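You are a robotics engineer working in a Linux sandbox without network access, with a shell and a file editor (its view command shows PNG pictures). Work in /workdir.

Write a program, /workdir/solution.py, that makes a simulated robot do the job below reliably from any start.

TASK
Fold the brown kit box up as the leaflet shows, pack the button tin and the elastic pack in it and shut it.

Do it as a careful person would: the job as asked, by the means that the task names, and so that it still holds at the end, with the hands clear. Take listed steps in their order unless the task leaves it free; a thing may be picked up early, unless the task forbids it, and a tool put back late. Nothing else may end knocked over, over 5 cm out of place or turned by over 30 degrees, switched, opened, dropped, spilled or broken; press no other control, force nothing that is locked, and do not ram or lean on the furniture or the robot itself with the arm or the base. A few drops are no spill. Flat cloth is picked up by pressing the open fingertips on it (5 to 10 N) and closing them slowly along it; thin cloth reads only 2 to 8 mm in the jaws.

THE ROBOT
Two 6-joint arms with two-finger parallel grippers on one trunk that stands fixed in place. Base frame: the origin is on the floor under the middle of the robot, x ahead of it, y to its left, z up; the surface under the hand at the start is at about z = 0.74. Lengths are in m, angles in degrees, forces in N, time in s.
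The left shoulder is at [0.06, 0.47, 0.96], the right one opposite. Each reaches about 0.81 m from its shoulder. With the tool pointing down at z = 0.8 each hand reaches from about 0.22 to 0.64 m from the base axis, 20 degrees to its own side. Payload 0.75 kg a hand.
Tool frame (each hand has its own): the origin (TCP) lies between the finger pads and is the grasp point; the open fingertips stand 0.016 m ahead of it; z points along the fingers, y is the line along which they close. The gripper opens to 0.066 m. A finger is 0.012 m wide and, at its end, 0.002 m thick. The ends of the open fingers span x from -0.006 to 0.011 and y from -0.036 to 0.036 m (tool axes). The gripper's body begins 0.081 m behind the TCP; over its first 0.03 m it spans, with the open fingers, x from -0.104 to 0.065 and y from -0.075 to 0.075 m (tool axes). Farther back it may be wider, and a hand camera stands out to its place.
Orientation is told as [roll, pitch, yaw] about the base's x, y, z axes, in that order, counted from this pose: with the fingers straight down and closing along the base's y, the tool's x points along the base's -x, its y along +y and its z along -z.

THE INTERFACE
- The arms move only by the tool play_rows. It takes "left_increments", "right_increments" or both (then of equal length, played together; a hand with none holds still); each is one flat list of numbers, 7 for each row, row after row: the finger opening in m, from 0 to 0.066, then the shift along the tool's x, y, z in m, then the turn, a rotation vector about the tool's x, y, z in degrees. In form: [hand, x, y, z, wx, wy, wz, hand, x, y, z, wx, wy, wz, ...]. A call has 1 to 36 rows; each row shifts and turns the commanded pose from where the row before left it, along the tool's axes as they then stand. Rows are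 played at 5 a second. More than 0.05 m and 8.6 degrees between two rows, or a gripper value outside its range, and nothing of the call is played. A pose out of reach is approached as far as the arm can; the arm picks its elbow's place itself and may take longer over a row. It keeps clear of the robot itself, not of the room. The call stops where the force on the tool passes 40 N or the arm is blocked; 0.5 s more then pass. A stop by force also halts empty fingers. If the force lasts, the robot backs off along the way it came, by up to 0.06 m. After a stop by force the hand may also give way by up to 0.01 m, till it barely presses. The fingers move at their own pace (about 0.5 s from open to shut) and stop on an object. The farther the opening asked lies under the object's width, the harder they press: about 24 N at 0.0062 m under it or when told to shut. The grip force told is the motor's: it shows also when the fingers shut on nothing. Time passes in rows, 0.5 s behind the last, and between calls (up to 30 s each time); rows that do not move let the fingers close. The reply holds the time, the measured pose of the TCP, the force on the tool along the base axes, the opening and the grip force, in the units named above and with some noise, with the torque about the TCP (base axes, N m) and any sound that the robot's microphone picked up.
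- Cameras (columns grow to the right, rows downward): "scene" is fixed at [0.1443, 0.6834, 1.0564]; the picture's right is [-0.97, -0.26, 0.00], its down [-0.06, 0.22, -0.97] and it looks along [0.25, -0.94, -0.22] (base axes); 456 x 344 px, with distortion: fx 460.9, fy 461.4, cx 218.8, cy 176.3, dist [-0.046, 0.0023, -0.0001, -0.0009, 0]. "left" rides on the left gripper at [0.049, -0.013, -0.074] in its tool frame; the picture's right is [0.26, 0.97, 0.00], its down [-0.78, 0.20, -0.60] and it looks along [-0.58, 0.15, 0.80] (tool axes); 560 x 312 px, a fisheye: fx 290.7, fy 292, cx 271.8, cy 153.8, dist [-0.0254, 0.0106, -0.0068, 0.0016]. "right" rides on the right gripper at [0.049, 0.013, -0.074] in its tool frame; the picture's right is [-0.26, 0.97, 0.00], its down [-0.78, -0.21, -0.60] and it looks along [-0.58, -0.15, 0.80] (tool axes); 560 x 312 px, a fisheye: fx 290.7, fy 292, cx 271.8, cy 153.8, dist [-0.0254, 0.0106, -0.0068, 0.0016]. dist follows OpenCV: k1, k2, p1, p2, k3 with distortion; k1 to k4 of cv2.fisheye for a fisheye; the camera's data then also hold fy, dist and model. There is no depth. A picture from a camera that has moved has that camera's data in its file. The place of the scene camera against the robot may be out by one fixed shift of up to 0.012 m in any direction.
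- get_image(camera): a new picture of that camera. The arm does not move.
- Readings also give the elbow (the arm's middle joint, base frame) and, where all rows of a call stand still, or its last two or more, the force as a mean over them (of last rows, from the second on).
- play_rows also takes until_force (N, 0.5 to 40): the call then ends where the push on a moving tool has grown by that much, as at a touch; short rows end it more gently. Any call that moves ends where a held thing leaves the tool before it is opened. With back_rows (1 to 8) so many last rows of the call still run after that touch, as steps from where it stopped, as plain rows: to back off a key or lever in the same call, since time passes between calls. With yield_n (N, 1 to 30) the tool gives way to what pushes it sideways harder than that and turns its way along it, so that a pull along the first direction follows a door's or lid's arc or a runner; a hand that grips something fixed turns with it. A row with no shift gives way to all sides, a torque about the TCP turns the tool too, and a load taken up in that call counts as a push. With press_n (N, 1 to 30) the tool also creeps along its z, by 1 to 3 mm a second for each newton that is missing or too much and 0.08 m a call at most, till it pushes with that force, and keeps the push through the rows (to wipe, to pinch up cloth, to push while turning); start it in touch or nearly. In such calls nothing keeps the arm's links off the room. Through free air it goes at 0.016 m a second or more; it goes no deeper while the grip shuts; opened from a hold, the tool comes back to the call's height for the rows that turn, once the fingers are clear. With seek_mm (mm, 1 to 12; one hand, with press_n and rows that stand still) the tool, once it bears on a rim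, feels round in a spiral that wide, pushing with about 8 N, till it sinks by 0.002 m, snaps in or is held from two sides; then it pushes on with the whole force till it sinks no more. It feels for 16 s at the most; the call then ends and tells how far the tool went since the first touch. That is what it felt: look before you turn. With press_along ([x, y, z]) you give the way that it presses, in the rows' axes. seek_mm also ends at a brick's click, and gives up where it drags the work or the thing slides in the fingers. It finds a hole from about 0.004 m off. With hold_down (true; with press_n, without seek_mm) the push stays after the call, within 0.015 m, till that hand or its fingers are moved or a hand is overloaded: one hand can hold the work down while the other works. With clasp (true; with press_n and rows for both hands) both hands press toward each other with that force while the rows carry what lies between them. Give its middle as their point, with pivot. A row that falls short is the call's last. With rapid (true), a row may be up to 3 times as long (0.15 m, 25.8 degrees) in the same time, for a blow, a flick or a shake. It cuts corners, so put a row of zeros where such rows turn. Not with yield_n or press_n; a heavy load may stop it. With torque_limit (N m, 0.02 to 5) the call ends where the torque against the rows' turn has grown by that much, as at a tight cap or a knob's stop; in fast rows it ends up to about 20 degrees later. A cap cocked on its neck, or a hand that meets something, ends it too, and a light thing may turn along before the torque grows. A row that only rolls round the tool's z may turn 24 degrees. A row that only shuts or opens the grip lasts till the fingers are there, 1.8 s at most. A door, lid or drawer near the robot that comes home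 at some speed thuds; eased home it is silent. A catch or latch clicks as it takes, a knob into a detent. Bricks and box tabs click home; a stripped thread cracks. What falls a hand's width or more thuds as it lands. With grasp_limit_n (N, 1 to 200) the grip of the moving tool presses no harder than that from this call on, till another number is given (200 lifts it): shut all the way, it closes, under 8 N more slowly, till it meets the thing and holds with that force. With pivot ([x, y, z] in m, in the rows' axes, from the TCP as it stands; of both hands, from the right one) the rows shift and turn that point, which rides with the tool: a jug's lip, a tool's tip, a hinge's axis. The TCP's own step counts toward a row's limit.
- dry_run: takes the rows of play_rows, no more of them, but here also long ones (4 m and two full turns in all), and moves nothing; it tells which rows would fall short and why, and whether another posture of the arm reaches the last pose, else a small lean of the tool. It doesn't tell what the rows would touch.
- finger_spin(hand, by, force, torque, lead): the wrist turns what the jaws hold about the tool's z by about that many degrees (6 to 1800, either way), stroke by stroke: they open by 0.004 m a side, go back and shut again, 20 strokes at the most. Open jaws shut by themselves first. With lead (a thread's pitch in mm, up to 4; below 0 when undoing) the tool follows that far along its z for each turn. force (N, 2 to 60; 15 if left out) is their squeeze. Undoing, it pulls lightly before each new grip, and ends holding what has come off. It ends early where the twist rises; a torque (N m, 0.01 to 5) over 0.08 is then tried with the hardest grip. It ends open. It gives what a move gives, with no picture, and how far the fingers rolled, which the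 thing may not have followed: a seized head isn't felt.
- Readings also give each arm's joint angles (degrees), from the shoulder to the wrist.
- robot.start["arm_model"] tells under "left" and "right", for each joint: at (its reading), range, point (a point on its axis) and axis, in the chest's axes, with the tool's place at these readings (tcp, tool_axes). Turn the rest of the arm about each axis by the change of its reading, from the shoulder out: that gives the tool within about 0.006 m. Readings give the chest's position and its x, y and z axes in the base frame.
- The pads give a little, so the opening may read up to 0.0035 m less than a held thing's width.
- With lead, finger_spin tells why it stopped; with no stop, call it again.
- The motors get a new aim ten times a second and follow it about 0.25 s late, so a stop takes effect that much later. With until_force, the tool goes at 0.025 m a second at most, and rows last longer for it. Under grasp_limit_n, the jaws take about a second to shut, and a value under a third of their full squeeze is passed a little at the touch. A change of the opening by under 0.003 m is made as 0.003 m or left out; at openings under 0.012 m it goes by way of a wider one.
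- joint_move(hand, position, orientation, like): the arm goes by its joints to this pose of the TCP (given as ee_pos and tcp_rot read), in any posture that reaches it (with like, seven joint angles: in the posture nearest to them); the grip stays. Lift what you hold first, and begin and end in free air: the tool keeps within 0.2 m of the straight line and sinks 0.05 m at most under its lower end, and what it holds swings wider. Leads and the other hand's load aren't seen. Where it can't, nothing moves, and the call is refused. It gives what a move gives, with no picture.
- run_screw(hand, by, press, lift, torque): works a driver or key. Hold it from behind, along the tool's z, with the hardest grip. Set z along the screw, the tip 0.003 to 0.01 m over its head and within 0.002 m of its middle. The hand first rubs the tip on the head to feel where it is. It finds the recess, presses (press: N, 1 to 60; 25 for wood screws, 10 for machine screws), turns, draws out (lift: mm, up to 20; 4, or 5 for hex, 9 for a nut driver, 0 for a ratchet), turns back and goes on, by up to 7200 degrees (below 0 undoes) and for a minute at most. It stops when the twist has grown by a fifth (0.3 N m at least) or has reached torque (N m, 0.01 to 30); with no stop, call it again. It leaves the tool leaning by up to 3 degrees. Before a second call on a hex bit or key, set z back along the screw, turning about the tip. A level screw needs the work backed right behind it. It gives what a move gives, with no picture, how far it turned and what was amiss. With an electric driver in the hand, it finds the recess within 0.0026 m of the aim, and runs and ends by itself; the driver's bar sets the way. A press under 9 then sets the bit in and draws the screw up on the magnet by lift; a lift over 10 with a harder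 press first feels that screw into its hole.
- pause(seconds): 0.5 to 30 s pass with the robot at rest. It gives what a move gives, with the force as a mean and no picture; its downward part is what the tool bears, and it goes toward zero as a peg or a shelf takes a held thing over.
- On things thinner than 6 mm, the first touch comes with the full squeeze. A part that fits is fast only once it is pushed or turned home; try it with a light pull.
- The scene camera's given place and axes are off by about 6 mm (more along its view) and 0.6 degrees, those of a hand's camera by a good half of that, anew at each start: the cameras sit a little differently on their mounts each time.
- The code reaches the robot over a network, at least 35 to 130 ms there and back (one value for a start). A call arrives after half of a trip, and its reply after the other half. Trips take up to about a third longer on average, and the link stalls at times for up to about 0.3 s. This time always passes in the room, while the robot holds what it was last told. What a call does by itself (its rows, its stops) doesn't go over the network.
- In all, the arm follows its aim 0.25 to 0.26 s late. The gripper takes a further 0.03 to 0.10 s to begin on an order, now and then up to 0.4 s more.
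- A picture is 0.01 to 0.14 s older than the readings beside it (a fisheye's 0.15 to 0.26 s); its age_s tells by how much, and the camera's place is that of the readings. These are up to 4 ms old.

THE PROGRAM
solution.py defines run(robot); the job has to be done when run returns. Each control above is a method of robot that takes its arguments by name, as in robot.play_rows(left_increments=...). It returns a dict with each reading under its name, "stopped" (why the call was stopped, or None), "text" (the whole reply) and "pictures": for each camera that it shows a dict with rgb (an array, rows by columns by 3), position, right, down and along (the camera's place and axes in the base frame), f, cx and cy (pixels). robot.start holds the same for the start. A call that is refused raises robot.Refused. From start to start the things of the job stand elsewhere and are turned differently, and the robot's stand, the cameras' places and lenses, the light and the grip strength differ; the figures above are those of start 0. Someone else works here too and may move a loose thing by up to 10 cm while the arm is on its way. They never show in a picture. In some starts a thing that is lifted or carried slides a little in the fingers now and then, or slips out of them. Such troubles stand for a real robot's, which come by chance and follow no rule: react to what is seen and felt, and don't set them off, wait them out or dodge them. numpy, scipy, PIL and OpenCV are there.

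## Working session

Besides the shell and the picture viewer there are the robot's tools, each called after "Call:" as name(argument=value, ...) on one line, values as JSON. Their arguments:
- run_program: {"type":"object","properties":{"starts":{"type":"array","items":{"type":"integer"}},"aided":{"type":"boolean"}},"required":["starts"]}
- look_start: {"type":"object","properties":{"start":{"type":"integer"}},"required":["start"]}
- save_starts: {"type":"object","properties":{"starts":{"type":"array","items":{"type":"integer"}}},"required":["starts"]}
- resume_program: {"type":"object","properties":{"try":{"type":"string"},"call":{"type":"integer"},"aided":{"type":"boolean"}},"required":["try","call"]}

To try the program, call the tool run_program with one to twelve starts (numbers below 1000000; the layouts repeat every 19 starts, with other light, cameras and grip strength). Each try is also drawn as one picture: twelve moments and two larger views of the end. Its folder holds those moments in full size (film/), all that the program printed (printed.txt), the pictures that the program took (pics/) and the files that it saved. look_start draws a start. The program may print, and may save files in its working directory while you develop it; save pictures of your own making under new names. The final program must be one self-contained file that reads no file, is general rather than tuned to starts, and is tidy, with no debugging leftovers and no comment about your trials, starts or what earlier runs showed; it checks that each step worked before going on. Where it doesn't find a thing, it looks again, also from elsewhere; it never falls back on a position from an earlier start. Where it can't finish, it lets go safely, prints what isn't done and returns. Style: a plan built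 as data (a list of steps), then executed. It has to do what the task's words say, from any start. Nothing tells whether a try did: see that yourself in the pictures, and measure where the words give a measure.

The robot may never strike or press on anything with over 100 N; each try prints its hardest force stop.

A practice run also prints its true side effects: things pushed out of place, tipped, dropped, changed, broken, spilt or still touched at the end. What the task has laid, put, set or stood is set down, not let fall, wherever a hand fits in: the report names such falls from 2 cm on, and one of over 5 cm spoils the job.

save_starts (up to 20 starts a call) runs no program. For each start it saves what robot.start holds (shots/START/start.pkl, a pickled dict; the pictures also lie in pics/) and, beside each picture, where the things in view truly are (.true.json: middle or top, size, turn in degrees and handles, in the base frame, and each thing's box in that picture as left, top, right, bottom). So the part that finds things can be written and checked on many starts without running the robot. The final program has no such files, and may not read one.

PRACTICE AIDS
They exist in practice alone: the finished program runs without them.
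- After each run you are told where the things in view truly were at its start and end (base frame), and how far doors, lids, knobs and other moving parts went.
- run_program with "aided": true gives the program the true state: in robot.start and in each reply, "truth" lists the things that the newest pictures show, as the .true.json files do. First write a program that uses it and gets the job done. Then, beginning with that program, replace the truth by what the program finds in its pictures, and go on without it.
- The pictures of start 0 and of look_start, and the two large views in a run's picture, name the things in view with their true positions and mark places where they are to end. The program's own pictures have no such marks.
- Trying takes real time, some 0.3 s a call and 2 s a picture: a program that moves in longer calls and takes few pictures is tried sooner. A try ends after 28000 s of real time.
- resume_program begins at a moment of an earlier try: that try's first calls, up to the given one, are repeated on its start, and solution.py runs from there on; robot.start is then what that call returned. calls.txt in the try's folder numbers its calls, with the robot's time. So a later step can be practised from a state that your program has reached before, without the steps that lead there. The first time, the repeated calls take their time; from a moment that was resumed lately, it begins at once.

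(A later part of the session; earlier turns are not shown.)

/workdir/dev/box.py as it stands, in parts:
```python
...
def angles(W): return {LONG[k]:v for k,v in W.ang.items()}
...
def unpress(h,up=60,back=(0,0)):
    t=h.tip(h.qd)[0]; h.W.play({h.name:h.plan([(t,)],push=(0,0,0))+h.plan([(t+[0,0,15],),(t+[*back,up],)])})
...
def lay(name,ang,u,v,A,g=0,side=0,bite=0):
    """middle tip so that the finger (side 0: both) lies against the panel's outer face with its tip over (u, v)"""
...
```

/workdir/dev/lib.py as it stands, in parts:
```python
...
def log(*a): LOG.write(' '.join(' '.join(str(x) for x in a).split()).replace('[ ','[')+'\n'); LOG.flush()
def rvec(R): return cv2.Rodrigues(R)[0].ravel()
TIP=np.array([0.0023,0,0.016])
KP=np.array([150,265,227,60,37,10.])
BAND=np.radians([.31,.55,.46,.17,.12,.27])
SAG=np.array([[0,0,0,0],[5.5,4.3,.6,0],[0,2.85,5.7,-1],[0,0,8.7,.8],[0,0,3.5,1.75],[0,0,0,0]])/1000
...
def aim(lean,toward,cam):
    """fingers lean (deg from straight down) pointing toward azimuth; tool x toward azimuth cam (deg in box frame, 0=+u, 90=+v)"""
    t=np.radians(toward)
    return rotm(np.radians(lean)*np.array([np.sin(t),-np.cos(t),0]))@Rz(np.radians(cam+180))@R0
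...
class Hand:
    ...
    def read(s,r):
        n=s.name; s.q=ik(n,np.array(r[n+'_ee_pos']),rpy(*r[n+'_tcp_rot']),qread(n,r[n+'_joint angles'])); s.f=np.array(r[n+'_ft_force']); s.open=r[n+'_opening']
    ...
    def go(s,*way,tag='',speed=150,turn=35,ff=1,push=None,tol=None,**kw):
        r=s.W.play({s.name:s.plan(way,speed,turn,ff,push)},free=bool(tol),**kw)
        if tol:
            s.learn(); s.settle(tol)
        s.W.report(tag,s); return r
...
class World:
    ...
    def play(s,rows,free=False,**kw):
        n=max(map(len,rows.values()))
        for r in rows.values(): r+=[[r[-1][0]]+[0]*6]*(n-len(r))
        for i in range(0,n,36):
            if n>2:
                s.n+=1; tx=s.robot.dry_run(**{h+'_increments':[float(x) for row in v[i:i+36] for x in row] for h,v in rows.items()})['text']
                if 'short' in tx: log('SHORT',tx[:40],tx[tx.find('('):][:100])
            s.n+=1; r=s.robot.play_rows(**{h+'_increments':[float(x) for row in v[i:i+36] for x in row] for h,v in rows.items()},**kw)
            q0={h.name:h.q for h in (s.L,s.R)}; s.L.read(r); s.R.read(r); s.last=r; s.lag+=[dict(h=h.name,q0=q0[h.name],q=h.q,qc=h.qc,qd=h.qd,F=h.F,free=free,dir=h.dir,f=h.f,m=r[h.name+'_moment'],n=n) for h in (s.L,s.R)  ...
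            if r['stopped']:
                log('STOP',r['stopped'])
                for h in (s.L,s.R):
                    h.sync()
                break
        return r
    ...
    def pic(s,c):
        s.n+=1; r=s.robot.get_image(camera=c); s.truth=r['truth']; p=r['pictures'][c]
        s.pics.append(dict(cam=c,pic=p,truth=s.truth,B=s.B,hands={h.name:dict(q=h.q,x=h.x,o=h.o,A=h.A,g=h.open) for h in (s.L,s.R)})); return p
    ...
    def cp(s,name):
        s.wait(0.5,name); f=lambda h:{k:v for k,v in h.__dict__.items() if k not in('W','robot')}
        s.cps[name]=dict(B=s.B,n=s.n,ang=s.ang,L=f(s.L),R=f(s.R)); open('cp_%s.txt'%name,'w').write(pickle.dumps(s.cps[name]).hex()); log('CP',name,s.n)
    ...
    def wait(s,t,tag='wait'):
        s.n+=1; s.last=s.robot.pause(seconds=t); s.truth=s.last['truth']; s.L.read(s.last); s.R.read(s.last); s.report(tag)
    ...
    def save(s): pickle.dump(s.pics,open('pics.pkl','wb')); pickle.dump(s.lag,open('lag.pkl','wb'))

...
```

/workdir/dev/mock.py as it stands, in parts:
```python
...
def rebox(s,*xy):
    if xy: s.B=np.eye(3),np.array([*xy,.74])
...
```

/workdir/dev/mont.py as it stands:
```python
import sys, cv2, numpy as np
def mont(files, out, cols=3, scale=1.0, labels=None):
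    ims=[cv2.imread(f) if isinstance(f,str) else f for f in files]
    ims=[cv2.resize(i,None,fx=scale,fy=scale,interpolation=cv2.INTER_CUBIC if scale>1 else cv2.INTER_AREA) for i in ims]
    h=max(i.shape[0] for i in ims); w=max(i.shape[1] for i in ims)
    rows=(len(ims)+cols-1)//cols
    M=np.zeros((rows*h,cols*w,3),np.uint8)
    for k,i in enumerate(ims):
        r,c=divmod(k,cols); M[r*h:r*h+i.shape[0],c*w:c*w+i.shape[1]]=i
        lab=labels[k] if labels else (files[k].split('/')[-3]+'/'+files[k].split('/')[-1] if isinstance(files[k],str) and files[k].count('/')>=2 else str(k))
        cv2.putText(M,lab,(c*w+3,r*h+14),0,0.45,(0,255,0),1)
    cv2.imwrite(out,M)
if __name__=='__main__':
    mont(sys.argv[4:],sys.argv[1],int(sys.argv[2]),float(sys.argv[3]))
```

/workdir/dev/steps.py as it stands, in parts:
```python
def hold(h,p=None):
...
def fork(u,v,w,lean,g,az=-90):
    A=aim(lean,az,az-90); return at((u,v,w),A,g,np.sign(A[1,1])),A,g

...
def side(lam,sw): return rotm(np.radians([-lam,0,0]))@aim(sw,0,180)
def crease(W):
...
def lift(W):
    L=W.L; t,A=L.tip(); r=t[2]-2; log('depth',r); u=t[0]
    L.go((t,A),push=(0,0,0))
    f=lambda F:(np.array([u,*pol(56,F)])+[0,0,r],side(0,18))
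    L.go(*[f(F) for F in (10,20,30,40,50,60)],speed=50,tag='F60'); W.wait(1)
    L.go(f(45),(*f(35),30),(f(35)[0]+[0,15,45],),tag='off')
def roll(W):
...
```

```bash
cd /workdir; cat dev/steps.py; cat dev/e16.py; cat dev/x.sh dev/xr.sh dev/lg.sh dev/mock.py
```

```text
def hold(h,p=None):
    p0,A={'left':((0,55,3),aim(40,-75,90)),'right':((0,-50,3),aim(40,85,180))}[h.name]; p=p0 if p is None else (*p,3)
    h.go((np.array(p)-A[:,2]*40+[0,0,50],A,0)); press(h,p,A,0,22 if h.name=="left" else 15,'hold')
def gripside(W,s,v,lean=0):
    R=W.R; n='side'+'RL'[s>0]; a=angles(W)[n]; p,M=spot(n,{n:a},127*s,v,1.5); A=rotm(np.radians([0,s*min(90-a,10)*.5,0]))@aim(lean,90,-90)
    R.go((p-A[:,2]*50,A,34),(p,),(p,),(p,),(p,),(p,A,0),(p,),(p,),tag='grip'); log('open',R.open); assert R.open>.0005
def letgo(h,g=30,d=50):
    t,A=h.tip(); h.go((t,A,g),(t,),(t,),(t-A[:,2]*d,),tag='off')
def fork(u,v,w,lean,g,az=-90):
    A=aim(lean,az,az-90); return at((u,v,w),A,g,np.sign(A[1,1])),A,g

pol=lambda r,a,c=(86.6,1.5):(c[0]+r*np.cos(np.radians(a)),c[1]+r*np.sin(np.radians(a)))
def pinch(W,s):
    R=W.R; u=118.5*s; T=lambda a:aim(a,90+90*s,-90); R.loc[:]=0
    R.go(((u,-105,80),T(2.5),62)); R.go(((u,-105,10),),speed=100,tol=2.5)
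    p=(u,-105,2); R.go((p,),speed=30,push=(0,0,-12),tag='down')
    R.go(*[(p,T(2.5),g) for g in (58.9,55.8,52.7,49.6,46.5) for k in range(2)],(p,T(1.5)),(p,T(.3)),(p,),*[(p,None,g) for g in (43.4,43.4,43.4,40.3,40.3,40.3,37.2,37.2,0,0)],tag='slit'); log('open',R.open)
    assert .04<R.open<.045
    R.go(R.tip(),push=(0,0,0))
def tilt(W,s):
    R=W.R; p0,A=R.tip(); f=lambda a:about(p0,A,(p0[0]-25.2*s,0,p0[2]+2.5),(0,-s,0),a)
    R.go(*[f(a) for a in range(5,51,5)],tag='a50',turn=30)
    p,Rr=f(50); R.go((p,Rr,46),(p,Rr,46),(p-Rr[:,2]*20+[0,0,12],),tag='away')
def over(W,s,top=150):
    R=W.R; n='side'+'RL'[s>0]; A=aim(30,90,-90); sd=np.sign(A[0,1])*s
    def f(a,k=1,g=46):
        e,M=spot(n,{n:a},s*145.5,-20); F=M[:,2]*k*(6+max(0,a-132)*.3)
        if a<=90: return touch(e-[0,0,12],np.array([s,0,0.]),A,g,sd,12,0),A,g,F*[1,1,.5]
        e,M=spot(n,{n:a},s*134,-20); return at(e-M[:,2]*(a>105)*1.5,A,g,sd),A,g,F
    a0=f(20)[0]+[9*s,0,2]
    R.go((a0+[0,0,40],A,46),(a0,),tag='out')
    R.go(f(20,0),*[f(a) for a in (30,40,50,60,75,90,105,120,130,140,top)],speed=60,tag='top')
    W.wait(6)
    R.go(f(135,.6),f(120,.4),f(105,.2),f(91,0),f(70,0),(f(70)[0]+[0,0,35],),speed=100,tag='back')
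def shift(W,x,y):
    gripside(W,1,-50); carry(W,W.R,x,y); letgo(W.R); W.rebox()
def ear(W,s,e,top=128):
    h=W.L if e>0 else W.R; A=aim(45,-70 if s>0 else -100,90) if e>0 else aim(45,90 if s>0 else 110,-90)
    n=('fear' if e>0 else 'bear')+'RL'[s>0]; ang=angles(W)
    f=lambda a,bite=2:(lay(n,{**ang,n:a},s*111,e*(83.2+(44 if a<60 else 40)),A,bite=bite),)
    a0=f(min(0,ang[n]),-8)[0]
    h.go((a0+[4*s,25*e,55],A,0)); h.go((a0+[0,25*e,5],),(a0,),speed=100)
    h.go(*[f(a) for a in (0,15,30,45,60,75,90,105,118,top)],tag='ear',speed=70)
    W.wait(2)
    h.go(f(110),f(90),f(70),f(55),(f(55)[0]+[0,10*e,55],),tag='back',speed=100)
def side(lam,sw): return rotm(np.radians([-lam,0,0]))@aim(sw,0,180)
def crease(W):
    L,R=W.L,W.R; u=-40
    gripside(W,-1,45); t,A=R.tip(); R.go((t+[0,0,32],),speed=60,tag='lift')
    def fk_(v,w,g,lam=48): A=side(lam,0); return at((u,v,w),A,g,1),A,g
    L.go(fk_(205,11,30),fk_(165,11,30),speed=80,tag='under')
    R.go((t+[0,0,8],),speed=60,tag='lower')
    L.go(fk_(164,13,20),fk_(163,14,10),*[fk_(163,14,0)]*3,tag='shut'); log('open',L.open)
    letgo(R); R.go(((-40,-80,90),aim(40,85,180),0))
    Rb,tb=W.B; d=Rb.T@(np.array([.35,-.14,.74])-tb)*1000
    def st(k):
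        a=42+k*(98-42); return np.array([u,*pol(24,a-8,(142.5,1.5))])+d*k,side(90-a,18*k)
    L.go(st(0),push=(0,0,-8),tag='press')
    for ks in ((.15,.3),(.45,.6),(.8,1)): L.go(*[st(k) for k in ks],speed=40,turn=25,tag='k%.1f'%ks[-1])
    W.wait(2); W.rebox(.35,-.14); hold(R,(-20,-20)); W.rebox()
def lift(W):
    L=W.L; t,A=L.tip(); r=t[2]-2; log('depth',r); u=t[0]
    L.go((t,A),push=(0,0,0))
    f=lambda F:(np.array([u,*pol(56,F)])+[0,0,r],side(0,18))
    L.go(*[f(F) for F in (10,20,30,40,50,60)],speed=50,tag='F60'); W.wait(1)
    L.go(f(45),(*f(35),30),(f(35)[0]+[0,15,45],),tag='off')
def roll(W):
    L=W.L; u=-20
    def pl(F,T,I,lam,g=50,d=12,bite=2):
        A=side(lam,15-.5*max(0,lam-10)); e=spot('inner',dict(front=F,top=T,inner=I),u,187.5,0)[0]
        psi=np.radians(max(F+T+I,110-lam)); t=np.array([0,np.cos(psi),np.sin(psi)]); n=np.array([0,t[2],-t[1]])
        p=e-d*t+n*(2*max(0,t[2])-bite)
        if g is None: g=np.clip(89-p[1],0,50)
        return at(p,A,g,-1),A,g
    def pp(r,a,lam,g): A=side(lam,15-1.0*max(0,lam-10)); return at((u,*pol(r,a)),A,g,-1),A,g
    L.go(pp(115,45,35,20),pp(75,17,35,20),pp(56,17,35,20),speed=100,tag='in')
    L.go(*[pp(47,a,35-a*.16,20+a*.25) for a in (25,40,55,70,83,90)],speed=60,tag='F95'); W.wait(2)
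    L.go(pp(47,75,22,40),pp(50,55,22,45),pp(70,52,22,45),speed=100,tag='free')
    q=lambda F,T,I,lam,g,bite=2:pl(F,T,I,lam,g,d=14,bite=bite)
    L.go(q(48,1,50,22,50,-4),q(57,2,55,22,50),q(66,4,60,22,50),q(74,7,70,22,50),speed=60,tag='J77')
    L.go(q(79,11,80,22,50),speed=60,tag='J91')
    for F,T,I in ((84,18,84),(88,28,85),(90,42,86),(90,56,87),(90,70,88),(90,82,89)):
        lam=22*min(1,(171-T-I)/65); p,A,g=q(F,T,I,lam,0,3); g=np.clip((88+49*np.cos(np.radians(F))-p[1])/np.cos(np.radians(lam)),0,55)
        L.go((at(p,A,g,-1),A,g),speed=60,tag='T%d'%T); assert W.ang['F']>40
    A=side(0,15); p=(u,83,14); L.go((p,A,0),(p,),(p,),tag='shut'); log(L.open)
    W.wait(1); t,A=L.tip(); L.go((t,A,26),(t,),(t,),tag='open'); L.go((t+[0,0,60],),speed=60,tag='up'); L.go((t+[0,100,100],),tag='up')

def run(robot):
    W=World(robot); L,R=W.L,W.R
    L.go(((0,120,120),aim(40,-75,90),0)); pinch(W,1); carry(W,R,.345,-.19); tilt(W,1); W.rebox()
    hold(L); W.rebox(); over(W,1); unpress(L,back=(0,40)); shift(W,.38,-.185)
    pinch(W,-1); tilt(W,-1); W.rebox(); hold(L); W.rebox(); over(W,-1); W.rebox(); W.cp('sides')
    ear(W,-1,-1); ear(W,1,-1); W.rebox(); unpress(L,80,(0,60)); hold(R); W.rebox(); ear(W,1,1); ear(W,-1,1); W.cp('ears')
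    L.go(fork(-50,215,70,45,30)); unpress(R,80); W.rebox(); crease(W); lift(W); W.rebox(); W.cp('lifted')
    roll(W); W.pic('scene'); W.pic('left'); W.cp('rolled'); W.save()
dev/mk.sh dev/cam0.py dev/vis.py dev/kin.py dev/lib.py "$@"
#!/bin/bash
# xr.sh run_dir cpname file : build with state
cd /workdir; echo "STATE='$(cat runs/$1/cp_$2.txt)'" > dev/state.py; grep "CP $2 " runs/$1/log.txt; dev/mk.sh dev/cam0.py dev/vis.py dev/kin.py dev/lib.py dev/state.py "${@:3}"
#!/bin/bash
# lg.sh [grep -v pattern] [fields to drop]: compact log of the last run
cd /workdir; D=$(ls -d runs/* | tail -1); echo $D; grep -v -E "^(${1:-zzz})" $D/log.txt | sed -E "s/ m\[[-0-9 ]*\]//g; s/ (${2:-zzz})=[-0-9]*//g; s/ z0 y0 t0//"; date; python3 dev/mont.py v/a.png 3 0.9 $D/pics/*.png 2>/dev/null
"""runs solution.py without the robot: reports least wrist pitch and largest reach per tag"""
import os,sys,pickle,numpy as np
src=open('/workdir/solution.py').read(); os.chdir('/tmp')
import re
src=re.sub(r'assert [^;\n]*','pass',src)
G={}; exec(src,G); W,H=G['World'],G['Hand']; st={}
class Rob:
    start=pickle.load(open('/workdir/shots/6/start.pkl','rb')); start['truth']=[]
em=H.emit
def emit(s,rows,g):
    em(s,rows,g); p,R,ax,pt=G['fk'](s.name,s.qd+s.x[:6],True); d=st.setdefault(s.name,[999,0,9,0,0])
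    c=[p+R@np.array([x,y,z]) for x in(-.104,.065) for y in(-.075,.075) for z in(-.081,-.111)]
    d[0]=min(d[0],np.degrees(s.qd[4])); d[1]=max(d[1],np.linalg.norm(pt[3]-pt[0])); d[2]=min(d[2],min(k[2] for k in c)-.74); d[3]+=.2; d[4]=max(d[4],np.degrees(abs(s.qd[5])))
H.emit=emit
def rebox(s,*xy):
    if xy: s.B=np.eye(3),np.array([*xy,.74])
def play(s,rows,**k):
    for h in (s.L,s.R): h.q=h.qd.copy(); h.open=h.g
    s.last={'text':''}; return s.last
W.play=play; W.rebox=rebox; W.wait=W.pic=W.cp=W.save=lambda *a,**k:None; H.look=H.settle=lambda *a,**k:None
def report(s,tag,*hs):
    if tag: print(tag,' '.join('%s q4>%.0f D<%.3f low%.0f %.0fs q5<%.0f'%(n[0],d[0],d[1],d[2]*1000,d[3],d[4]) for n,d in st.items() if d[0]<20 or d[1]>.57 or d[2]<.025 or d[4]>160 or len(sys.argv)>1),end='; '); st.clear()
W.report=report; G['log']=lambda *a:print(*a) if a[0]=='LIMIT' else None
if 'carry' in G:
    c0=G['carry']
    def carry(W,h,x,y,yaw=0,**k): c0(W,h,x,y,yaw,**k); W.B=G['Rz'](np.radians(yaw)),np.array([x,y,.74])
    G['carry']=carry
i0=W.__init__
def init(s,r):
    i0(s,r); s.ang.update({k:v for k,v in dict(sL=84,sR=84,feL=0,feR=0,beL=0,beR=0).items() if s.ang.get(k,0)<1})
W.__init__=init
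G['run'](Rob()); print('mock ok')
```

View /workdir/start0/pics/000_scene.png

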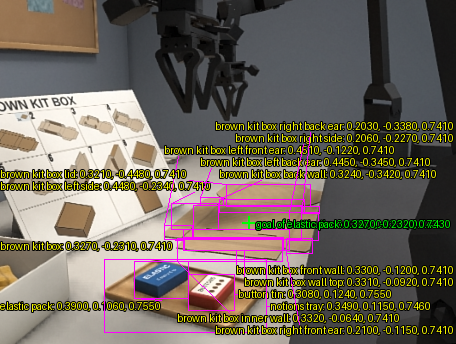

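```bash
cd /workdir; cat dev/vis.py; cat dev/cam0.py; cat dev/kin.py; ls runs/041_start6 runs/041_start6/film; cut -c1-200 runs/041_start6/log.txt | sed -E "s/ m\[[-0-9 ]*\]//g" | head -50
```

```text
import numpy as np, cv2
from scipy.spatial.transform import Rotation as Rot
from cam0 import *
TABLE=0.74; HALF=1.5
def rotm(v): return cv2.Rodrigues(np.asarray(v,float))[0]
def mirror(poly): return [(-u,v) for u,v in poly][::-1]
def sym(half): return half+mirror(half)
SIDE=[(96.5,-83.2),(145.5,-83.2),(145.5,83.2),(96.5,83.2)]
FEAR=[(100,83.2),(143.6,83.2),(143.6,122),(133.5,141.6),(100,141.6)]
BEAR=[(100,-83.2),(100,-139.2),(133,-139.2),(143.4,-120),(143.4,-83.2)]
WING=[(92,-141),(92,-290.7),(131.7,-277),(131.7,-186),(122,-166),(108.3,-149)]
# name: parent, point on hinge, axis, outline
PANELS={'base':(None,None,None,sym([(96.5,-86.6),(96.5,86.6)])),
 'front':('base',(0,86.6),(1,0),sym([(95,86.6),(95,135.7)])),
 'top':('front',(0,135.7),(1,0),sym([(93,135.7),(93,142.5)])),
 'inner':('top',(0,142.5),(1,0),sym([(92,142.5),(92,187.5),(72,187.5),(70,190.7),(40,190.7),(38,187.5)])),
 'back':('base',(0,-86.6),(-1,0),sym([(95,-135.4),(95,-86.6)])),
 'lid':('back',(0,-135.4),(-1,0),sym([(92,-298.1),(92,-135.4)])),
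 'flap':('lid',(0,-298.1),(-1,0),sym([(76,-338),(88,-298.1)]))}
for s,t in ((1,'L'),(-1,'R')):
    m=(lambda p:p) if s>0 else mirror
    PANELS['side'+t]=('base',(96.5*s,0),(0,-s),m(SIDE))
    PANELS['fear'+t]=('side'+t,(0,83.2),(1,0),m(FEAR))
    PANELS['bear'+t]=('side'+t,(0,-83.2),(-1,0),m(BEAR))
    PANELS['wing'+t]=('lid',(92*s,0),(0,-s),m(WING))
OUT=sym([(75.5,-338.4),(87,-299),(92,-298.1),(93,-290.5),(131.7,-277),(131.7,-186),(122,-166),(108.3,-149),(94,-141.5),(100,-139.2),(133,-139.2),(143.4,-120),(143.4,-83.2),(145.5,-83),(145.5,83),(143.6,83.2),(143.6,122),(133.5,141.6),(100,141.6),(94,142.5),(91.3,187.7),(72,187.7),(68,190.7),(39,190.7),(35,187.7)])
def samples(poly,step=5,minlen=9):
    P=[];N=[]
    for a,b in zip(poly,poly[1:]+poly[:1]):
        a=np.array(a,float);b=np.array(b,float);L=np.linalg.norm(b-a)
        if L<minlen: continue
        n=max(1,int(L/step)); t=(np.arange(n)+.5)/n
        P+=list(a+t[:,None]*(b-a)); N+=[np.array([b[1]-a[1],a[0]-b[0]])/L]*n
    return np.array(P),np.array(N)
def grab(im,uv):
    uv=uv.astype(np.float32); return cv2.remap(im,uv[...,0],uv[...,1],cv2.INTER_LINEAR,borderMode=cv2.BORDER_REPLICATE)
def fit_flat(c,Rcb,tcb,radii=(25,14,8,5,3,3),prior=(0.02,0.05),dbg=None,poly=None):
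    """Rcb,tcb: box->camera. refine 6 dof"""
    rgb=cv2.GaussianBlur(c['rgb'].astype(np.float32),(0,0),0.7); H,W=rgb.shape[:2]
    P,N=samples(poly or OUT); P=np.c_[P,np.zeros(len(P))]/1000; N=np.c_[N,np.zeros(len(N))]; T=np.cross([0,0,1],N)
    x=np.zeros(6)
    def pose(x): d=rotm(x[3:]); return d@Rcb, d@tcb+x[:3]
    def pr(x,X): R,t=pose(x); return proj_cam(c,X@R.T+t)
    g=np.mgrid[-90:90:10,-290:180:10].reshape(2,-1).T/1000; uv=pr(x,np.c_[g,np.zeros(len(g))])
    ok=(uv[:,0]>0)&(uv[:,0]<W)&(uv[:,1]>0)&(uv[:,1]<H)
    col=grab(rgb,uv[ok][None])[0]; col=col[(col[:,0]>60)&(col[:,0]>1.2*col[:,2])]
    al=np.median(col[:,2]/col[:,0]); lev=np.median(col[:,0])
    G=rgb[...,2]-al*rgb[...,0]; dark=cv2.dilate((rgb.max(2)<0.42*lev).astype(np.uint8),np.ones((1,1)))
    dark=cv2.dilate(cv2.morphologyEx(dark,cv2.MORPH_OPEN,np.ones((4,4))),np.ones((5,5))).astype(np.float32)
    for r in radii:
        R,t=pose(x); eye=-R.T@t
        X=P.copy(); X[:,2]=np.where(((eye-P)*N).sum(1)>0,0,0.003)
        uv=pr(x,X); tt=pr(x,X+0.001*T)-uv; tt/=np.linalg.norm(tt,axis=1,keepdims=True); n=np.c_[tt[:,1],-tt[:,0]]
        n*=np.sign(((pr(x,X+0.001*N)-uv)*n).sum(1))[:,None]
        o=np.arange(-r-1,r+1.01,0.5); S=uv[:,None]+o[None,:,None]*n[:,None]
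        prof=(grab(G,S)+grab(G,S+tt[:,None])+grab(G,S-tt[:,None]))/3; bad=(grab(dark,S)>0)|(S[...,0]<2)|(S[...,0]>W-3)|(S[...,1]<2)|(S[...,1]>H-3)
        d=(prof[:,2:]-prof[:,:-2]); d[bad[:,1:-1]]=0; oo=o[1:-1]
        k=np.argmax(d*np.exp(-0.5*(oo/r)**2),1).clip(1,len(oo)-2); i=np.arange(len(k))
        a,b,e=d[i,k-1],d[i,k],d[i,k+1]; off=oo[k]+0.25*np.clip((a-e)/np.minimum(a-2*b+e,-1e-6),-1,1)
        ok=(b>0.025*lev)&(a>0)&(e>0)&~bad[:,len(o)//2]
        tgt=uv+off[:,None]*n
        for it in range(3):
            u0=pr(x,X); res=((u0-tgt)*n).sum(1)[ok]
            J=np.stack([((pr(x+1e-5*e_,X)-u0)*n).sum(1)[ok]/1e-5 for e_ in np.eye(6)],1)
            w=1/(1+(res/max(0.5,r/5))**2); W0=np.repeat(1/np.array(prior)**2,3)*max(1,r*r/9)
            x=x-np.linalg.solve(J.T@(J*w[:,None])+np.diag(W0),J.T@(w*res)+W0*x)
    if dbg is not None: dbg.update(uv=pr(x,X),ok=ok,res=res,X=X,dark=dark,al=al,lev=lev,N=N,scale=((pr(x,X+0.001*N)-pr(x,X))*n).sum(1),cov=np.linalg.inv(J.T@(J*w[:,None])+np.diag(W0)))
    return pose(x)+(int((np.abs(res)<1).sum()),np.median(np.abs(res)))
def box_pose(things):
    d={x['name']:x for x in things}; b=d['brown kit box']
    return rotm([0,0,np.radians(b['yaw']+180)]), np.array(b['centre'][:2]+[TABLE])

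FING=[[(-2.6,0,16),(7.1,0,16)],[(-23.5,6.5,-42),(-2.6,0,16)],[(7.1,1.5,16),(14,13,-14)]]
def fit_fingers(c,o,A,g,FING=FING,dbg=None):
    """o,A nominal camera place and axes in tool frame -> refined"""
    X=[];T=[];ID=[]
    for s in (-1,1):
        for j,(a,b) in enumerate(FING):
            a=np.array(a)*[1,s,1]/1000+[0,s*g/2,0]; b=np.array(b)*[1,s,1]/1000+[0,s*g/2,0]
            t=np.linspace(.25,.75,8) if j==0 else np.linspace(.06,.94,20)
            X+=list(a+t[:,None]*(b-a)); T+=[(b-a)/np.linalg.norm(b-a)*s]*len(t); ID+=[(s,j,tt) for tt in t]
    X=np.array(X);T=np.array(T)
    G=cv2.GaussianBlur(c['rgb'][...,0].astype(np.float32),(0,0),0.7); H,W=G.shape
    x=np.zeros(6)
    def pr(x,X): return proj_cam(c,(X-o-x[:3])@(rotm(x[3:])@A).T)
    for r in (22,12,6,3,2):
        uv=pr(x,X); tt=pr(x,X+0.001*T)-uv; tt/=np.linalg.norm(tt,axis=1,keepdims=True); n=np.c_[tt[:,1],-tt[:,0]]
        of=np.arange(-r-1,r+1.01,0.5); S=uv[:,None]+of[None,:,None]*n[:,None]
        prof=(grab(G,S)+grab(G,S+tt[:,None])+grab(G,S-tt[:,None]))/3
        d=prof[:,2:]-prof[:,:-2]; oo=of[1:-1]
        k=np.argmax(d/(prof[:,1:-1]+10)**(r>4)*np.exp(-0.5*(oo/r)**2),1).clip(1,len(oo)-2); i=np.arange(len(k))
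        a,b,e=d[i,k-1],d[i,k],d[i,k+1]; off=oo[k]+0.25*np.clip((a-e)/np.minimum(a-2*b+e,-1e-6),-1,1)
        ok=(b>6)&(uv[:,1]<H-4); tgt=uv+off[:,None]*n
        for it in range(3):
            u0=pr(x,X); res=((u0-tgt)*n).sum(1)[ok]
            J=np.stack([((pr(x+1e-5*e_,X)-u0)*n).sum(1)[ok]/1e-5 for e_ in np.eye(6)],1)
            w=1/(1+(res/max(0.5,r/5))**2); W0=np.repeat(1/np.array([0.003,0.003])**2,3)
            x=x-np.linalg.solve(J.T@(J*w[:,None])+np.diag(W0),J.T@(w*res)+W0*x)
    if dbg is not None: dbg.update(uv=pr(x,X),res=res,ok=ok,ID=np.array(ID),x=x)
    return o+x[:3],rotm(x[3:])@A,int((np.abs(res)<0.7).sum())
import numpy as np, cv2
def axes(c): return np.array([c['right'],c['down'],c['along']],float)
def proj_cam(c,Q):
    k=c['dist']
    if c['model']=='fisheye':
        r=np.hypot(Q[...,0],Q[...,1])+1e-12; th=np.arctan2(r,Q[...,2]); t2=th*th
        s=th*(1+t2*(k[0]+t2*(k[1]+t2*(k[2]+t2*k[3]))))/r
        x,y=Q[...,0]*s,Q[...,1]*s
    else:
        a,b=Q[...,0]/Q[...,2],Q[...,1]/Q[...,2]; r2=a*a+b*b; d=1+r2*(k[0]+r2*(k[1]+r2*k[4]))
        x=a*d+2*k[2]*a*b+k[3]*(r2+2*a*a); y=b*d+k[2]*(r2+2*b*b)+2*k[3]*a*b
    return np.stack([c['f']*x+c['cx'],c['fy']*y+c['cy']],-1)
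def proj(c,P): return proj_cam(c,(np.asarray(P)-c['position'])@axes(c).T)
def rays_cam(c,uv):
    uv=np.asarray(uv,float); K=np.array([[c['f'],0,c['cx']],[0,c['fy'],c['cy']],[0,0,1.]])
    f=cv2.fisheye.undistortPoints if c['model']=='fisheye' else cv2.undistortPoints
    n=f(uv.reshape(-1,1,2),K,np.array(c['dist'],float)).reshape(-1,2)
    d=np.c_[n,np.ones(len(n))]; return d/np.linalg.norm(d,axis=1,keepdims=True)
def on_plane(c,uv,z):
    d=rays_cam(c,uv)@axes(c); return c['position']+d*((z-c['position'][2])/d[:,2])[:,None]
def rect(c,o,yaw,ur,vr,res,z=0.743):
    u=np.arange(ur[0],ur[1],res); v=np.arange(vr[0],vr[1],res); V,U=np.meshgrid(v,u)
    a=np.radians(yaw); P=np.stack([o[0]+U*np.cos(a)-V*np.sin(a),o[1]+U*np.sin(a)+V*np.cos(a),np.full_like(U,z)],-1)
    uv=proj(c,P).astype(np.float32)
    return cv2.remap(c['rgb'],uv[...,0],uv[...,1],cv2.INTER_CUBIC)
import numpy as np, cv2
from scipy.spatial.transform import Rotation as Rot
R0 = np.diag([-1., 1., -1.])
def Rz(a): c,s=np.cos(a),np.sin(a); return np.array([[c,-s,0],[s,c,0],[0,0,1.]])
def Ry(a): c,s=np.cos(a),np.sin(a); return np.array([[c,0,s],[0,1.,0],[-s,0,c]])
def rpy(r, p, y): return Rot.from_euler('xyz', [r, p, y], degrees=True).as_matrix() @ R0
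UP,FORE,HAND,BEND=0.3059,0.3000,0.1997,np.radians(11.22)
SH={'left':np.array([0.06,0.47,0.96]),'right':np.array([0.06,-0.47,0.96])}
LIM=np.radians([[-175,175],[-104,70],[2,178],[-175,175],[-105,126],[-175,175]])
def qread(h,a):
    a=np.radians(a); s=-1 if h=='left' else 1
    return np.array([s*a[0],a[1],a[3],s*a[4],a[5],s*a[6]])
def fk(h,q,full=False):
    A=Rz(q[0]); e=SH[h]+UP*(A@Ry(q[1]+BEND))[:,2]; F=A@Ry(q[1]+q[2]); w=e+FORE*F[:,2]
    G=F@Rz(q[3]); R=G@Ry(q[4])@Rz(q[5]); p=w+HAND*R[:,2]
    if full:
        ax=np.array([[0,0,1.],A[:,1],A[:,1],F[:,2],G[:,1],R[:,2]]); pt=np.array([SH[h],SH[h],e,w,w,w])
        return p,R,ax,pt
    return p,R
def ik(h,p,R,near,up_only=False):
    d=p-HAND*R[:,2]-SH[h]; D=np.linalg.norm(d); az=np.arctan2(d[1],d[0])
    el=np.arccos(np.clip((D*D-UP**2-FORE**2)/(2*UP*FORE),-1,1))
    up=np.arctan2(np.hypot(d[0],d[1]),d[2])-np.arctan2(FORE*np.sin(el),UP+FORE*np.cos(el))
    M=(Rz(az)@Ry(up+el)).T@R
    b=np.arccos(np.clip(M[2,2],-1,1)); a=np.arctan2(M[1,2],M[0,2]); c=np.arctan2(M[2,1],-M[2,0])
    wrap=lambda x,n:(x-n+np.pi)%(2*np.pi)-np.pi+n
    sols=[np.array([az,up-BEND,el+BEND,wrap(a+k,near[3]),s*b,wrap(c+k,near[5])]) for k,s in((0,1),(np.pi,-1))]
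    return sols[0] if up_only else min(sols,key=lambda q:np.abs(q-near).sum())
runs/041_start6:
calls.txt
cp_ears.txt
cp_lifted.txt
cp_sides.txt
film
film.png
log.txt
printed.txt
solution.py

runs/041_start6/film:
00_16s.png
01_40s.png
02_54s.png
03_75s.png
04_94s.png
05_114s.png
06_129s.png
07_153s.png
08_173s.png
09_205s.png
10_231s.png
11_261s.png
down r[118 -107 0] e[-1 -2 -2] f[3 3 18] box 0 0 z0 y0 t0
slit r[118 -107 0] e[-1 -2 -2] f[6 1 8] box -3 -0 z0 y0 t0
open 0.0422
carry r[140 -138 0] e[1 2 0] f[-2 0 4] box -9 -76 z0 y19 t0
at [344. -189. 740.] 0.0 open 0.0422
a50 r[116 -104 19] e[3 3 -1] f[2 1 5] box 6 5 z1 y-1 t0 beL=-3 sL=49
away r[101 -104 43] e[3 3 -2] f[4 3 -8] box 5 4 z0 y-1 t0 beL=1 sL=21
hold l[-1 56 2] e[-1 1 0] f[6 -9 15] box -1 2 z0 y0 t0 beL=1 sL=21
out r[131 -17 8] e[2 3 1] f[-9 -4 6] box 0 0 z0 y0 t0 beL=1 sL=16
top r[43 -19 24] e[1 1 2] f[4 0 13] box -3 1 z0 y-1 t0 beL=-14 feL=-14 sL=142
wait box -3 1 z0 y-1 t0 beL=-28 feL=-28 sL=147
back r[93 -19 70] e[1 1 0] f[-2 0 -6] box -3 1 z0 y-1 t0 beL=-12 feL=-12 sL=86
grip r[98 -48 32] e[-1 2 0] f[-1 0 6] box 1 -2 z0 y0 t0 beL=-12 feL=-12 sL=87
open 0.0019
carry r[130 -47 32] e[-1 0 0] f[-4 -1 4] box 32 -3 z1 y1 t0 beL=-12 feL=-12 sL=88
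at [380. -187. 740.] 0.0 open 0.0019
off r[99 -45 81] e[0 0 -2] f[-2 0 -5] box 0 0 z0 y0 t0 beL=-12 feL=-12 sL=86
down r[-117 -105 1] e[1 0 -1] f[-1 0 18] box 1 0 z0 y0 t0 beL=-12 feL=-12 sL=86
slit r[-118 -106 -1] e[0 -1 -3] f[-3 -3 11] box 4 -1 z0 y0 t0 beL=-12 feL=-12 sL=85 sR=1
open 0.0422
a50 r[-109 -104 20] e[2 2 0] f[-8 -2 3] box 6 2 z1 y1 t0 beL=-12 feL=-12 sL=85 sR=50
away r[-94 -105 43] e[1 0 -1] f[-2 1 -5] box 6 2 z1 y1 t0 beL=-12 beR=1 feL=-12 sL=85 sR=21
hold l[0 55 2] e[0 0 0] f[2 -5 20] box 0 0 z0 y0 t0 beL=-12 beR=1 feL=-12 sL=85 sR=21
out r[-126 -16 7] e[3 4 0] f[-3 -5 7] box 0 0 z0 y0 t0 beL=-12 beR=1 feL=-12 sL=85 sR=19
top r[-44 -16 23] e[-2 4 0] f[-16 -5 21] box 0 0 z0 y0 t0 beL=-12 beR=-29 feL=-12 feR=-29 sL=85 sR=148
wait box 1 1 z0 y0 t0 beL=-12 beR=-52 feL=-12 feR=-48 sL=85 sR=153
back r[-89 -16 70] e[2 4 0] f[2 0 -6] box 1 1 z0 y0 t0 beL=-12 beR=-26 feL=-12 feR=-25 sL=85 sR=89
sides box 0 0 z0 y0 t0 beL=-12 beR=-26 feL=-12 feR=-25 sL=85 sR=89
CP sides 81
ear r[-62 -60 16] e[1 1 -1] f[6 -1 -5] box 13 8 z0 y3 t0 F=1 beL=-12 beR=143 feL=-12 feR=-25 sL=85 sR=82
wait box 13 8 z0 y3 t0 F=1 beL=-12 beR=144 feL=-12 feR=-25 sL=85 sR=82
back r[-64 -121 71] e[-1 2 0] f[7 1 -6] box 13 8 z0 y3 t0 F=1 beL=-12 beR=81 feL=-12 feR=-25 sL=85 sR=82
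ear r[65 -58 19] e[1 3 0] f[-8 -3 4] box 13 8 z0 y3 t0 F=1 beL=4 beR=81 feL=-12 feR=-25 sL=80 sR=82
wait box 13 7 z0 y3 t0 F=1 beL=4 beR=81 feL=-12 feR=-25 sL=80 sR=82
back r[64 -118 72] e[0 3 -2] f[9 1 -6] box 13 7 z0 y3 t0 F=1 beL=4 beR=81 feL=-12 feR=-25 sL=80 sR=82
hold r[2 -47 2] e[2 3 0] f[-4 -5 23] box -1 -4 z0 y1 t0 F=1 beL=4 beR=81 feL=-12 feR=-25 sL=80 sR=82
ear l[67 59 23] e[0 -2 2] f[-11 13 5] box 1 1 z0 y0 t0 F=1 beL=4 beR=81 feL=129 feR=-25 sL=80 sR=82
wait box 1 1 z0 y0 t0 F=1 beL=4 beR=81 feL=129 feR=-25 sL=80 sR=82
back l[66 123 72] e[-1 -1 -5] f[8 -9 -6] box 1 1 z0 y0 t0 F=1 beL=4 beR=81 feL=72 feR=-24 sL=80 sR=82
SHORT left hand would fall short: row 3, 4, 5 (row 3: the arm would meet the robot's body; short by 0.004 m and 0.0 degrees; no clear posture reac
ear l[-58 87 31] e[7 26 10] f[-6 9 4] box 2 1 z0 y0 t0 F=1 beL=4 beR=81 feL=72 feR=-21 sL=80 sR=82
wait box 2 1 z0 y0 t0 F=1 beL=4 beR=81 feL=72 feR=-21 sL=80 sR=82
back l[-60 150 81] e[5 28 5] f[5 -8 -6] box 2 1 z0 y0 t0 F=1 beL=4 beR=81 feL=72 feR=-21 sL=80 sR=82
ears box 2 1 z0 y0 t0 F=1 beL=4 beR=81 feL=72 feR=-21 sL=80 sR=82
CP ears 127
grip r[-99 44 31] e[2 -1 -1] f[0 0 5] box 0 0 z0 y0 t0 beL=4 beR=81 feL=72 feR=-21 sL=80 sR=85
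open 0.0019
lift r[-99 44 62] e[0 0 -1] f[0 1 -6] box -1 1 z18 y0 t8 beL=4 beR=81 feL=72 feR=-21 sL=80 sR=78
under l[-33 181 30] e[7 26 8] f[-4 8 3] box 0 0 z19 y0 t8 beL=4 beR=81 feL=72 feR=-21 sL=80 sR=78
lower r[-98 44 39] e[1 0 0] f[1 1 2] box 1 1 z6 y0 t2 F=6 I=2 T=3 beL=4 beR=81 feL=72 feR=-21 sL=80 sR=84
```

```bash
cd /workdir; cat > dev/e17.py <<'E'
def ear(W,s,e,top=128,split=True):
    h=W.L if e>0 else W.R; A=aim(45,-70 if s>0 else -100,90) if e>0 else aim(45,90 if s>0 else 110,-90)
    n=('fear' if e>0 else 'bear')+'RL'[s>0]; ang=angles(W)
    f=lambda a,bite=2:(lay(n,{**ang,n:a},s*111,e*(83.2+(44 if a<60 else 40)),A,bite=bite),)
    a0=f(min(0,ang[n]),-8)[0]
    h.go((a0+[4*s,25*e,55],A,0)); h.go((a0+[0,25*e,5],),(a0,),speed=100,tag='a0')
    for a in (-12,0,15,30,45,60,75,90,105,118,top): h.go(f(a),tag='e%d'%a,speed=70)
    W.wait(2)
    h.go(f(110),f(90),f(70),f(55),(f(55)[0]+[0,10*e,55],),tag='back',speed=100)
def run(robot):
    W=World(robot); L,R=W.L,W.R
    ear(W,-1,-1); W.rebox(); ear(W,1,-1); W.pic('scene')
E
dev/xr.sh 041_start6 sides dev/box.py dev/steps.py dev/e17.py; python3 dev/mock.py
```

```text
CP sides 81
a0 r q4>37 D<0.281 low24 3s q5<142; e-12 r q4>51 D<0.267 low24 0s q5<142; e0 r q4>51 D<0.279 low24 1s q5<142; e15 r q4>53 D<0.294 low24 1s q5<140; e30 r q4>54 D<0.309 low25 1s q5<137; e45 r q4>55 D<0.323 low25 1s q5<135; e60 r q4>55 D<0.330 low25 1s q5<133; e75 r q4>55 D<0.336 low25 1s q5<131; e90 ; e105 ; e118 r q4>53 D<0.341 low25 1s q5<129; e128 r q4>53 D<0.339 low25 1s q5<129; back r q4>54 D<0.341 low25 2s q5<132; a0 ; e-12 ; e0 ; e15 ; e30 ; e45 ; e60 ; e75 ; e90 ; e105 ; e118 ; e128 ; back ; mock ok
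```

Call:
resume_program(try="041_start6", call=81, aided=true)

```text
start 6: the program ran to its end; ended at 177 s after 59 calls; force stops 0; side effects: kit box is still touched; picture: runs/042_start6/film.png
truly, at the start (base frame, m): brown kit box middle [0.377, -0.12, 0.741], turned 161.0 degrees; button tin middle [0.428, 0.218, 0.755], turned 29.0 degrees; brown kit box inside top [0.377, -0.122, 0.743], turned 161.0 degrees; elastic pack middle [0.393, 0.294, 0.755], turned 20.0 degrees; notions tray middle [0.411, 0.256, 0.746], turned 25.0 degrees; brown kit box right side middle [0.262, -0.082, 0.741], turned to 0.0 degrees (shut 90.0, open 0.0); brown kit box front wall middle [0.412, -0.015, 0.741], turned to -0.0 degrees (shut 90.0, open 0.0); brown kit box right front ear middle [0.298, 0.025, 0.741], turned to -0.0 degrees (shut 90.0, open 0.0); brown kit box wall top middle [0.421, 0.011, 0.741], turned to -0.0 degrees (shut 90.0, open 0.0); brown kit box back wall middle [0.342, -0.226, 0.741], turned to -0.0 degrees (shut 90.0, open 0.0); brown kit box inner wall middle [0.43, 0.037, 0.741], turned to -0.0 degrees (shut 90.0, open 0.0); brown kit box right back ear middle [0.227, -0.187, 0.741], turned to 0.0 degrees (shut 90.0, open 0.0); brown kit box left side middle [0.492, -0.159, 0.741], turned to 0.0 degrees (shut 90.0, open 0.0); brown kit box left front ear middle [0.528, -0.052, 0.741], turned to -0.0 degrees (shut 90.0, open 0.0); brown kit box left back ear middle [0.457, -0.264, 0.741], turned to 0.0 degrees (shut 90.0, open 0.0); brown kit box lid middle [0.308, -0.326, 0.741], turned to -0.0 degrees (shut 90.0, open 0.0)
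truly, at the end (base frame, m): brown kit box middle [0.39, -0.182, 0.741], turned -177.0 degrees; button tin middle [0.428, 0.218, 0.755], turned 29.0 degrees; brown kit box inside top [0.39, -0.184, 0.743], turned -177.0 degrees; elastic pack middle [0.393, 0.294, 0.755], turned 20.0 degrees; brown kit box front wall middle [0.385, -0.071, 0.742], turned to 1.0 degrees (shut 90.0, open 0.0); brown kit box left back ear middle [0.468, -0.268, 0.77], turned to 76.6 degrees (shut 90.0, open 0.0); brown kit box wall top middle [0.384, -0.043, 0.742], turned to 0.0 degrees (shut 90.0, open 0.0); brown kit box inner wall middle [0.383, -0.016, 0.743], turned to -0.0 degrees (shut 90.0, open 0.0); brown kit box back wall middle [0.395, -0.293, 0.742], turned to 0.1 degrees (shut 90.0, open 0.0); brown kit box right side middle [0.292, -0.186, 0.766], turned to 84.9 degrees (shut 90.0, open 0.0); brown kit box right front ear middle [0.275, -0.077, 0.765], turned to -24.5 degrees (shut 90.0, open 0.0); brown kit box left front ear middle [0.491, -0.066, 0.765], turned to -11.6 degrees (shut 90.0, open 0.0); brown kit box left side middle [0.49, -0.178, 0.766], turned to 81.0 degrees (shut 90.0, open 0.0); brown kit box left lid wing middle [0.511, -0.397, 0.742], turned to 0.2 degrees (shut 90.0, open 0.0); brown kit box lid middle [0.4, -0.399, 0.742], turned to -0.1 degrees (shut 90.0, open 0.0); brown kit box right back ear middle [0.322, -0.275, 0.768], turned to 75.5 degrees (shut 90.0, open 0.0)
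truly, parts that move: brown kit box right side turns from 90 (shut) to 0 (open) degrees: 0 at the start, 0 to 152.7 on the way, 84.9 at the end; brown kit box front wall turns from 90 (shut) to 0 (open) degrees: -0 at the start, -0 to 1.4 on the way, 1 at the end; brown kit box right front ear turns from 90 (shut) to 0 (open) degrees: -0 at the start, -48.3 to 0.3 on the way, -24.5 at the end; brown kit box wall top turns from 90 (shut) to 0 (open) degrees: -0 at the start, -0 to -0 on the way, 0 at the end; brown kit box back wall turns from 90 (shut) to 0 (open) degrees: -0 at the start, -5.4 to 0.1 on the way, 0.1 at the end; brown kit box inner wall turns from 90 (shut) to 0 (open) degrees: -0 at the start, -0 to -0 on the way, -0 at the end; brown kit box right back ear turns from 90 (shut) to 0 (open) degrees: 0 at the start, -52 to 134 on the way, 75.5 at the end; brown kit box left side turns from 90 (shut) to 0 (open) degrees: 0 at the start, 0 to 146.8 on the way, 81 at the end
```

```bash
cd /workdir; dev/lg.sh 'zzz' 'feL|feR'
```

```text
runs/042_start6
a0 r[-151 -103 14] e[1 1 -1] f[-3 -1 4] box 0 0 beL=-12 beR=-26 sL=85 sR=89
e-12 r[-128 -119 13] e[0 2 -3] f[-7 1 4] box 0 0 beL=-12 beR=-3 sL=85 sR=89
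e0 r[-117 -124 14] e[-1 3 -2] f[-4 2 3] box 0 0 beL=-12 beR=7 sL=85 sR=89
e15 r[-100 -128 15] e[0 2 -1] f[-6 0 4] box 0 0 beL=-12 beR=21 sL=85 sR=91
e30 r[-85 -125 15] e[0 2 -1] f[-8 -2 4] box 0 0 beL=-12 beR=34 sL=85 sR=94
e45 r[-77 -121 16] e[-6 -1 0] f[-14 -8 12] box 0 0 z1 y0 t0 B=-2 Lid=2 beL=-12 beR=42 sL=85 sR=95
e60 r[-70 -117 17] e[-6 -10 0] f[-18 -19 19] box 1 1 z2 y1 t1 B=-5 F=1 Lid=4 beL=-12 beR=46 sL=85 sR=97
e75 r[-58 -95 16] e[1 2 -1] f[-6 -3 4] box 3 2 z0 y2 t0 F=1 beL=-12 beR=80 sL=85 sR=92
e90 r[-55 -86 15] e[2 1 -1] f[-5 -2 3] box 3 2 z0 y2 t0 F=1 beL=-12 beR=94 sL=85 sR=89
e105 r[-55 -75 16] e[2 0 -1] f[-6 -3 4] box 3 2 z0 y2 t0 F=1 beL=-12 beR=110 sL=85 sR=87
e118 r[-59 -67 15] e[1 0 -1] f[4 -2 -3] box 3 2 z0 y2 t0 F=1 beL=-12 beR=123 sL=85 sR=86
e128 r[-62 -60 15] e[1 1 -1] f[6 -1 -6] box 3 2 z0 y2 t0 F=1 beL=-12 beR=134 sL=85 sR=85
wait box 3 2 z0 y2 t0 F=1 beL=-12 beR=134 sL=85 sR=85
back r[-64 -120 70] e[0 2 -2] f[6 1 -5] box 3 2 z0 y2 t0 F=1 beL=-12 beR=76 sL=85 sR=85
a0 r[132 -117 15] e[1 4 2] f[2 -1 3] box 0 0 F=1 beL=-12 beR=76 sL=85 sR=85
e-12 r[122 -119 12] e[0 4 -1] f[10 2 -7] box 0 0 F=1 beL=-11 beR=76 sL=85 sR=85
e0 r[110 -123 14] e[1 4 -1] f[11 2 -6] box 0 0 F=1 beL=1 beR=76 sL=85 sR=85
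e15 r[97 -125 15] e[2 3 -1] f[9 0 -6] box 0 0 F=1 beL=14 beR=76 sL=87 sR=85
e30 r[83 -123 16] e[2 1 -1] f[10 -1 -6] box 0 0 F=1 beL=25 beR=76 sL=91 sR=85
e45 r[72 -116 17] e[2 1 -1] f[11 -1 0] box 0 0 F=1 beL=44 beR=76 sL=91 sR=85
e60 r[67 -106 18] e[2 0 -1] f[9 -1 -5] box 0 0 F=1 beL=61 beR=76 sL=91 sR=85
e75 r[62 -97 18] e[2 0 -1] f[8 -1 -5] box 0 0 F=1 beL=80 beR=76 sL=88 sR=85
e90 r[59 -85 18] e[1 1 -1] f[8 0 -6] box 0 0 F=1 beL=98 beR=76 sL=85 sR=85
e105 r[59 -75 19] e[0 1 0] f[-6 -3 1] box 0 0 F=1 beL=114 beR=76 sL=83 sR=85
e118 r[62 -67 21] e[2 1 2] f[-8 -3 4] box 0 0 F=1 beL=126 beR=76 sL=81 sR=85
e128 r[65 -59 19] e[1 2 1] f[-8 -3 3] box 0 0 F=1 beL=136 beR=76 sL=81 sR=85
wait box 0 0 F=1 beL=136 beR=76 sL=81 sR=85
back r[63 -118 72] e[-1 3 -2] f[8 1 -6] box 0 0 F=1 beL=77 beR=76 sL=81 sR=85
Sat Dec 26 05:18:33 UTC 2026
```

```bash
cd /workdir; python3 - <<'E'
s=open('dev/steps.py').read()
a=s.index('def ear('); b=s.index('def side(')
s=s[:a]+'''def ear(W,s,e,top=128):
    h=W.L if e>0 else W.R; A=aim(45,-70 if s>0 else -90,90) if e>0 else aim(45,90,-90); sd=int(np.sign(A[0,1])*s); g=56
    n=('fear' if e>0 else 'bear')+'RL'[s>0]; ang=angles(W)
    f=lambda a,bite=2:(lay(n,{**ang,n:a},s*109,e*(83.2+(45 if a<60 else 40)),A,g,sd,bite=bite),)
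    a0=f(0,0)[0]+[30*s,0,0]
    h.go((a0+[0,20*e,60],A,g)); h.go((a0+[0,15*e,15],),(a0+[0,-5*e,0],),speed=100,tag='a0')
    h.go(*[f(a) for a in (0,15,30,45)],tag='e45',speed=70)
    h.go(*[f(a) for a in (60,75,90,105,118,top)],tag='ear',speed=70)
    W.wait(2)
    h.go(f(110),f(90),f(70),f(55),(f(55)[0]+[0,10*e,55],),tag='back',speed=100); assert angles(W)[n]>60
'''+s[b:]
open('dev/steps.py','w').write(s)
s=open('dev/lib.py').read()
s=s.replace("if 'short' in tx: log('SHORT',tx[:40],tx[tx.find('('):][:100])","if 'short' in tx: log('SHORT',tx[:40],tx[tx.find('('):][:100]); raise SystemExit")
open('dev/lib.py','w').write(s)
E
cat > dev/e17.py <<'E'
def run(robot):
    W=World(robot); L,R=W.L,W.R
    ear(W,-1,-1); W.rebox(); ear(W,1,-1); W.rebox(); unpress(L,80,(0,60)); hold(R); W.rebox(); ear(W,1,1); W.rebox(); ear(W,-1,1); W.cp('ears')
    L.go(fork(-50,215,70,45,30)); unpress(R,80); W.rebox(); crease(W); W.cp('creased'); lift(W); W.rebox(); W.cp('lifted')
    roll(W); W.pic('scene'); W.pic('left'); W.cp('rolled'); W.save()
E
dev/xr.sh 041_start6 sides dev/box.py dev/steps.py dev/e17.py; python3 dev/mock.py
```

```text
CP sides 81
a0 r q4>35 D<0.279 low38 3s q5<166; e45 r q4>46 D<0.304 low38 2s q5<164; ear ; back ; a0 ; e45 ; ear ; back ; hold ; a0 l q4>26 D<0.552 low21 3s q5<85; e45 l q4>17 D<0.544 low21 2s q5<91; ear l q4>18 D<0.556 low25 2s q5<83; back l q4>17 D<0.544 low25 2s q5<86; a0 ; e45 ; ear ; back ; grip ; lift ; under ; lower ; shut ; off ; press ; k0.3 ; k0.6 ; k1.0 ; hold ; F60 ; off ; in ; F95 ; free ; J77 ; J91 ; T18 ; T28 ; T42 ; T56 ; T70 ; T82 l q4>67 D<0.575 low102 1s q5<72; shut l q4>70 D<0.574 low97 1s q5<72; open l q4>70 D<0.574 low97 1s q5<72; up l q4>71 D<0.578 low109 2s q5<72; up ; mock ok
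```

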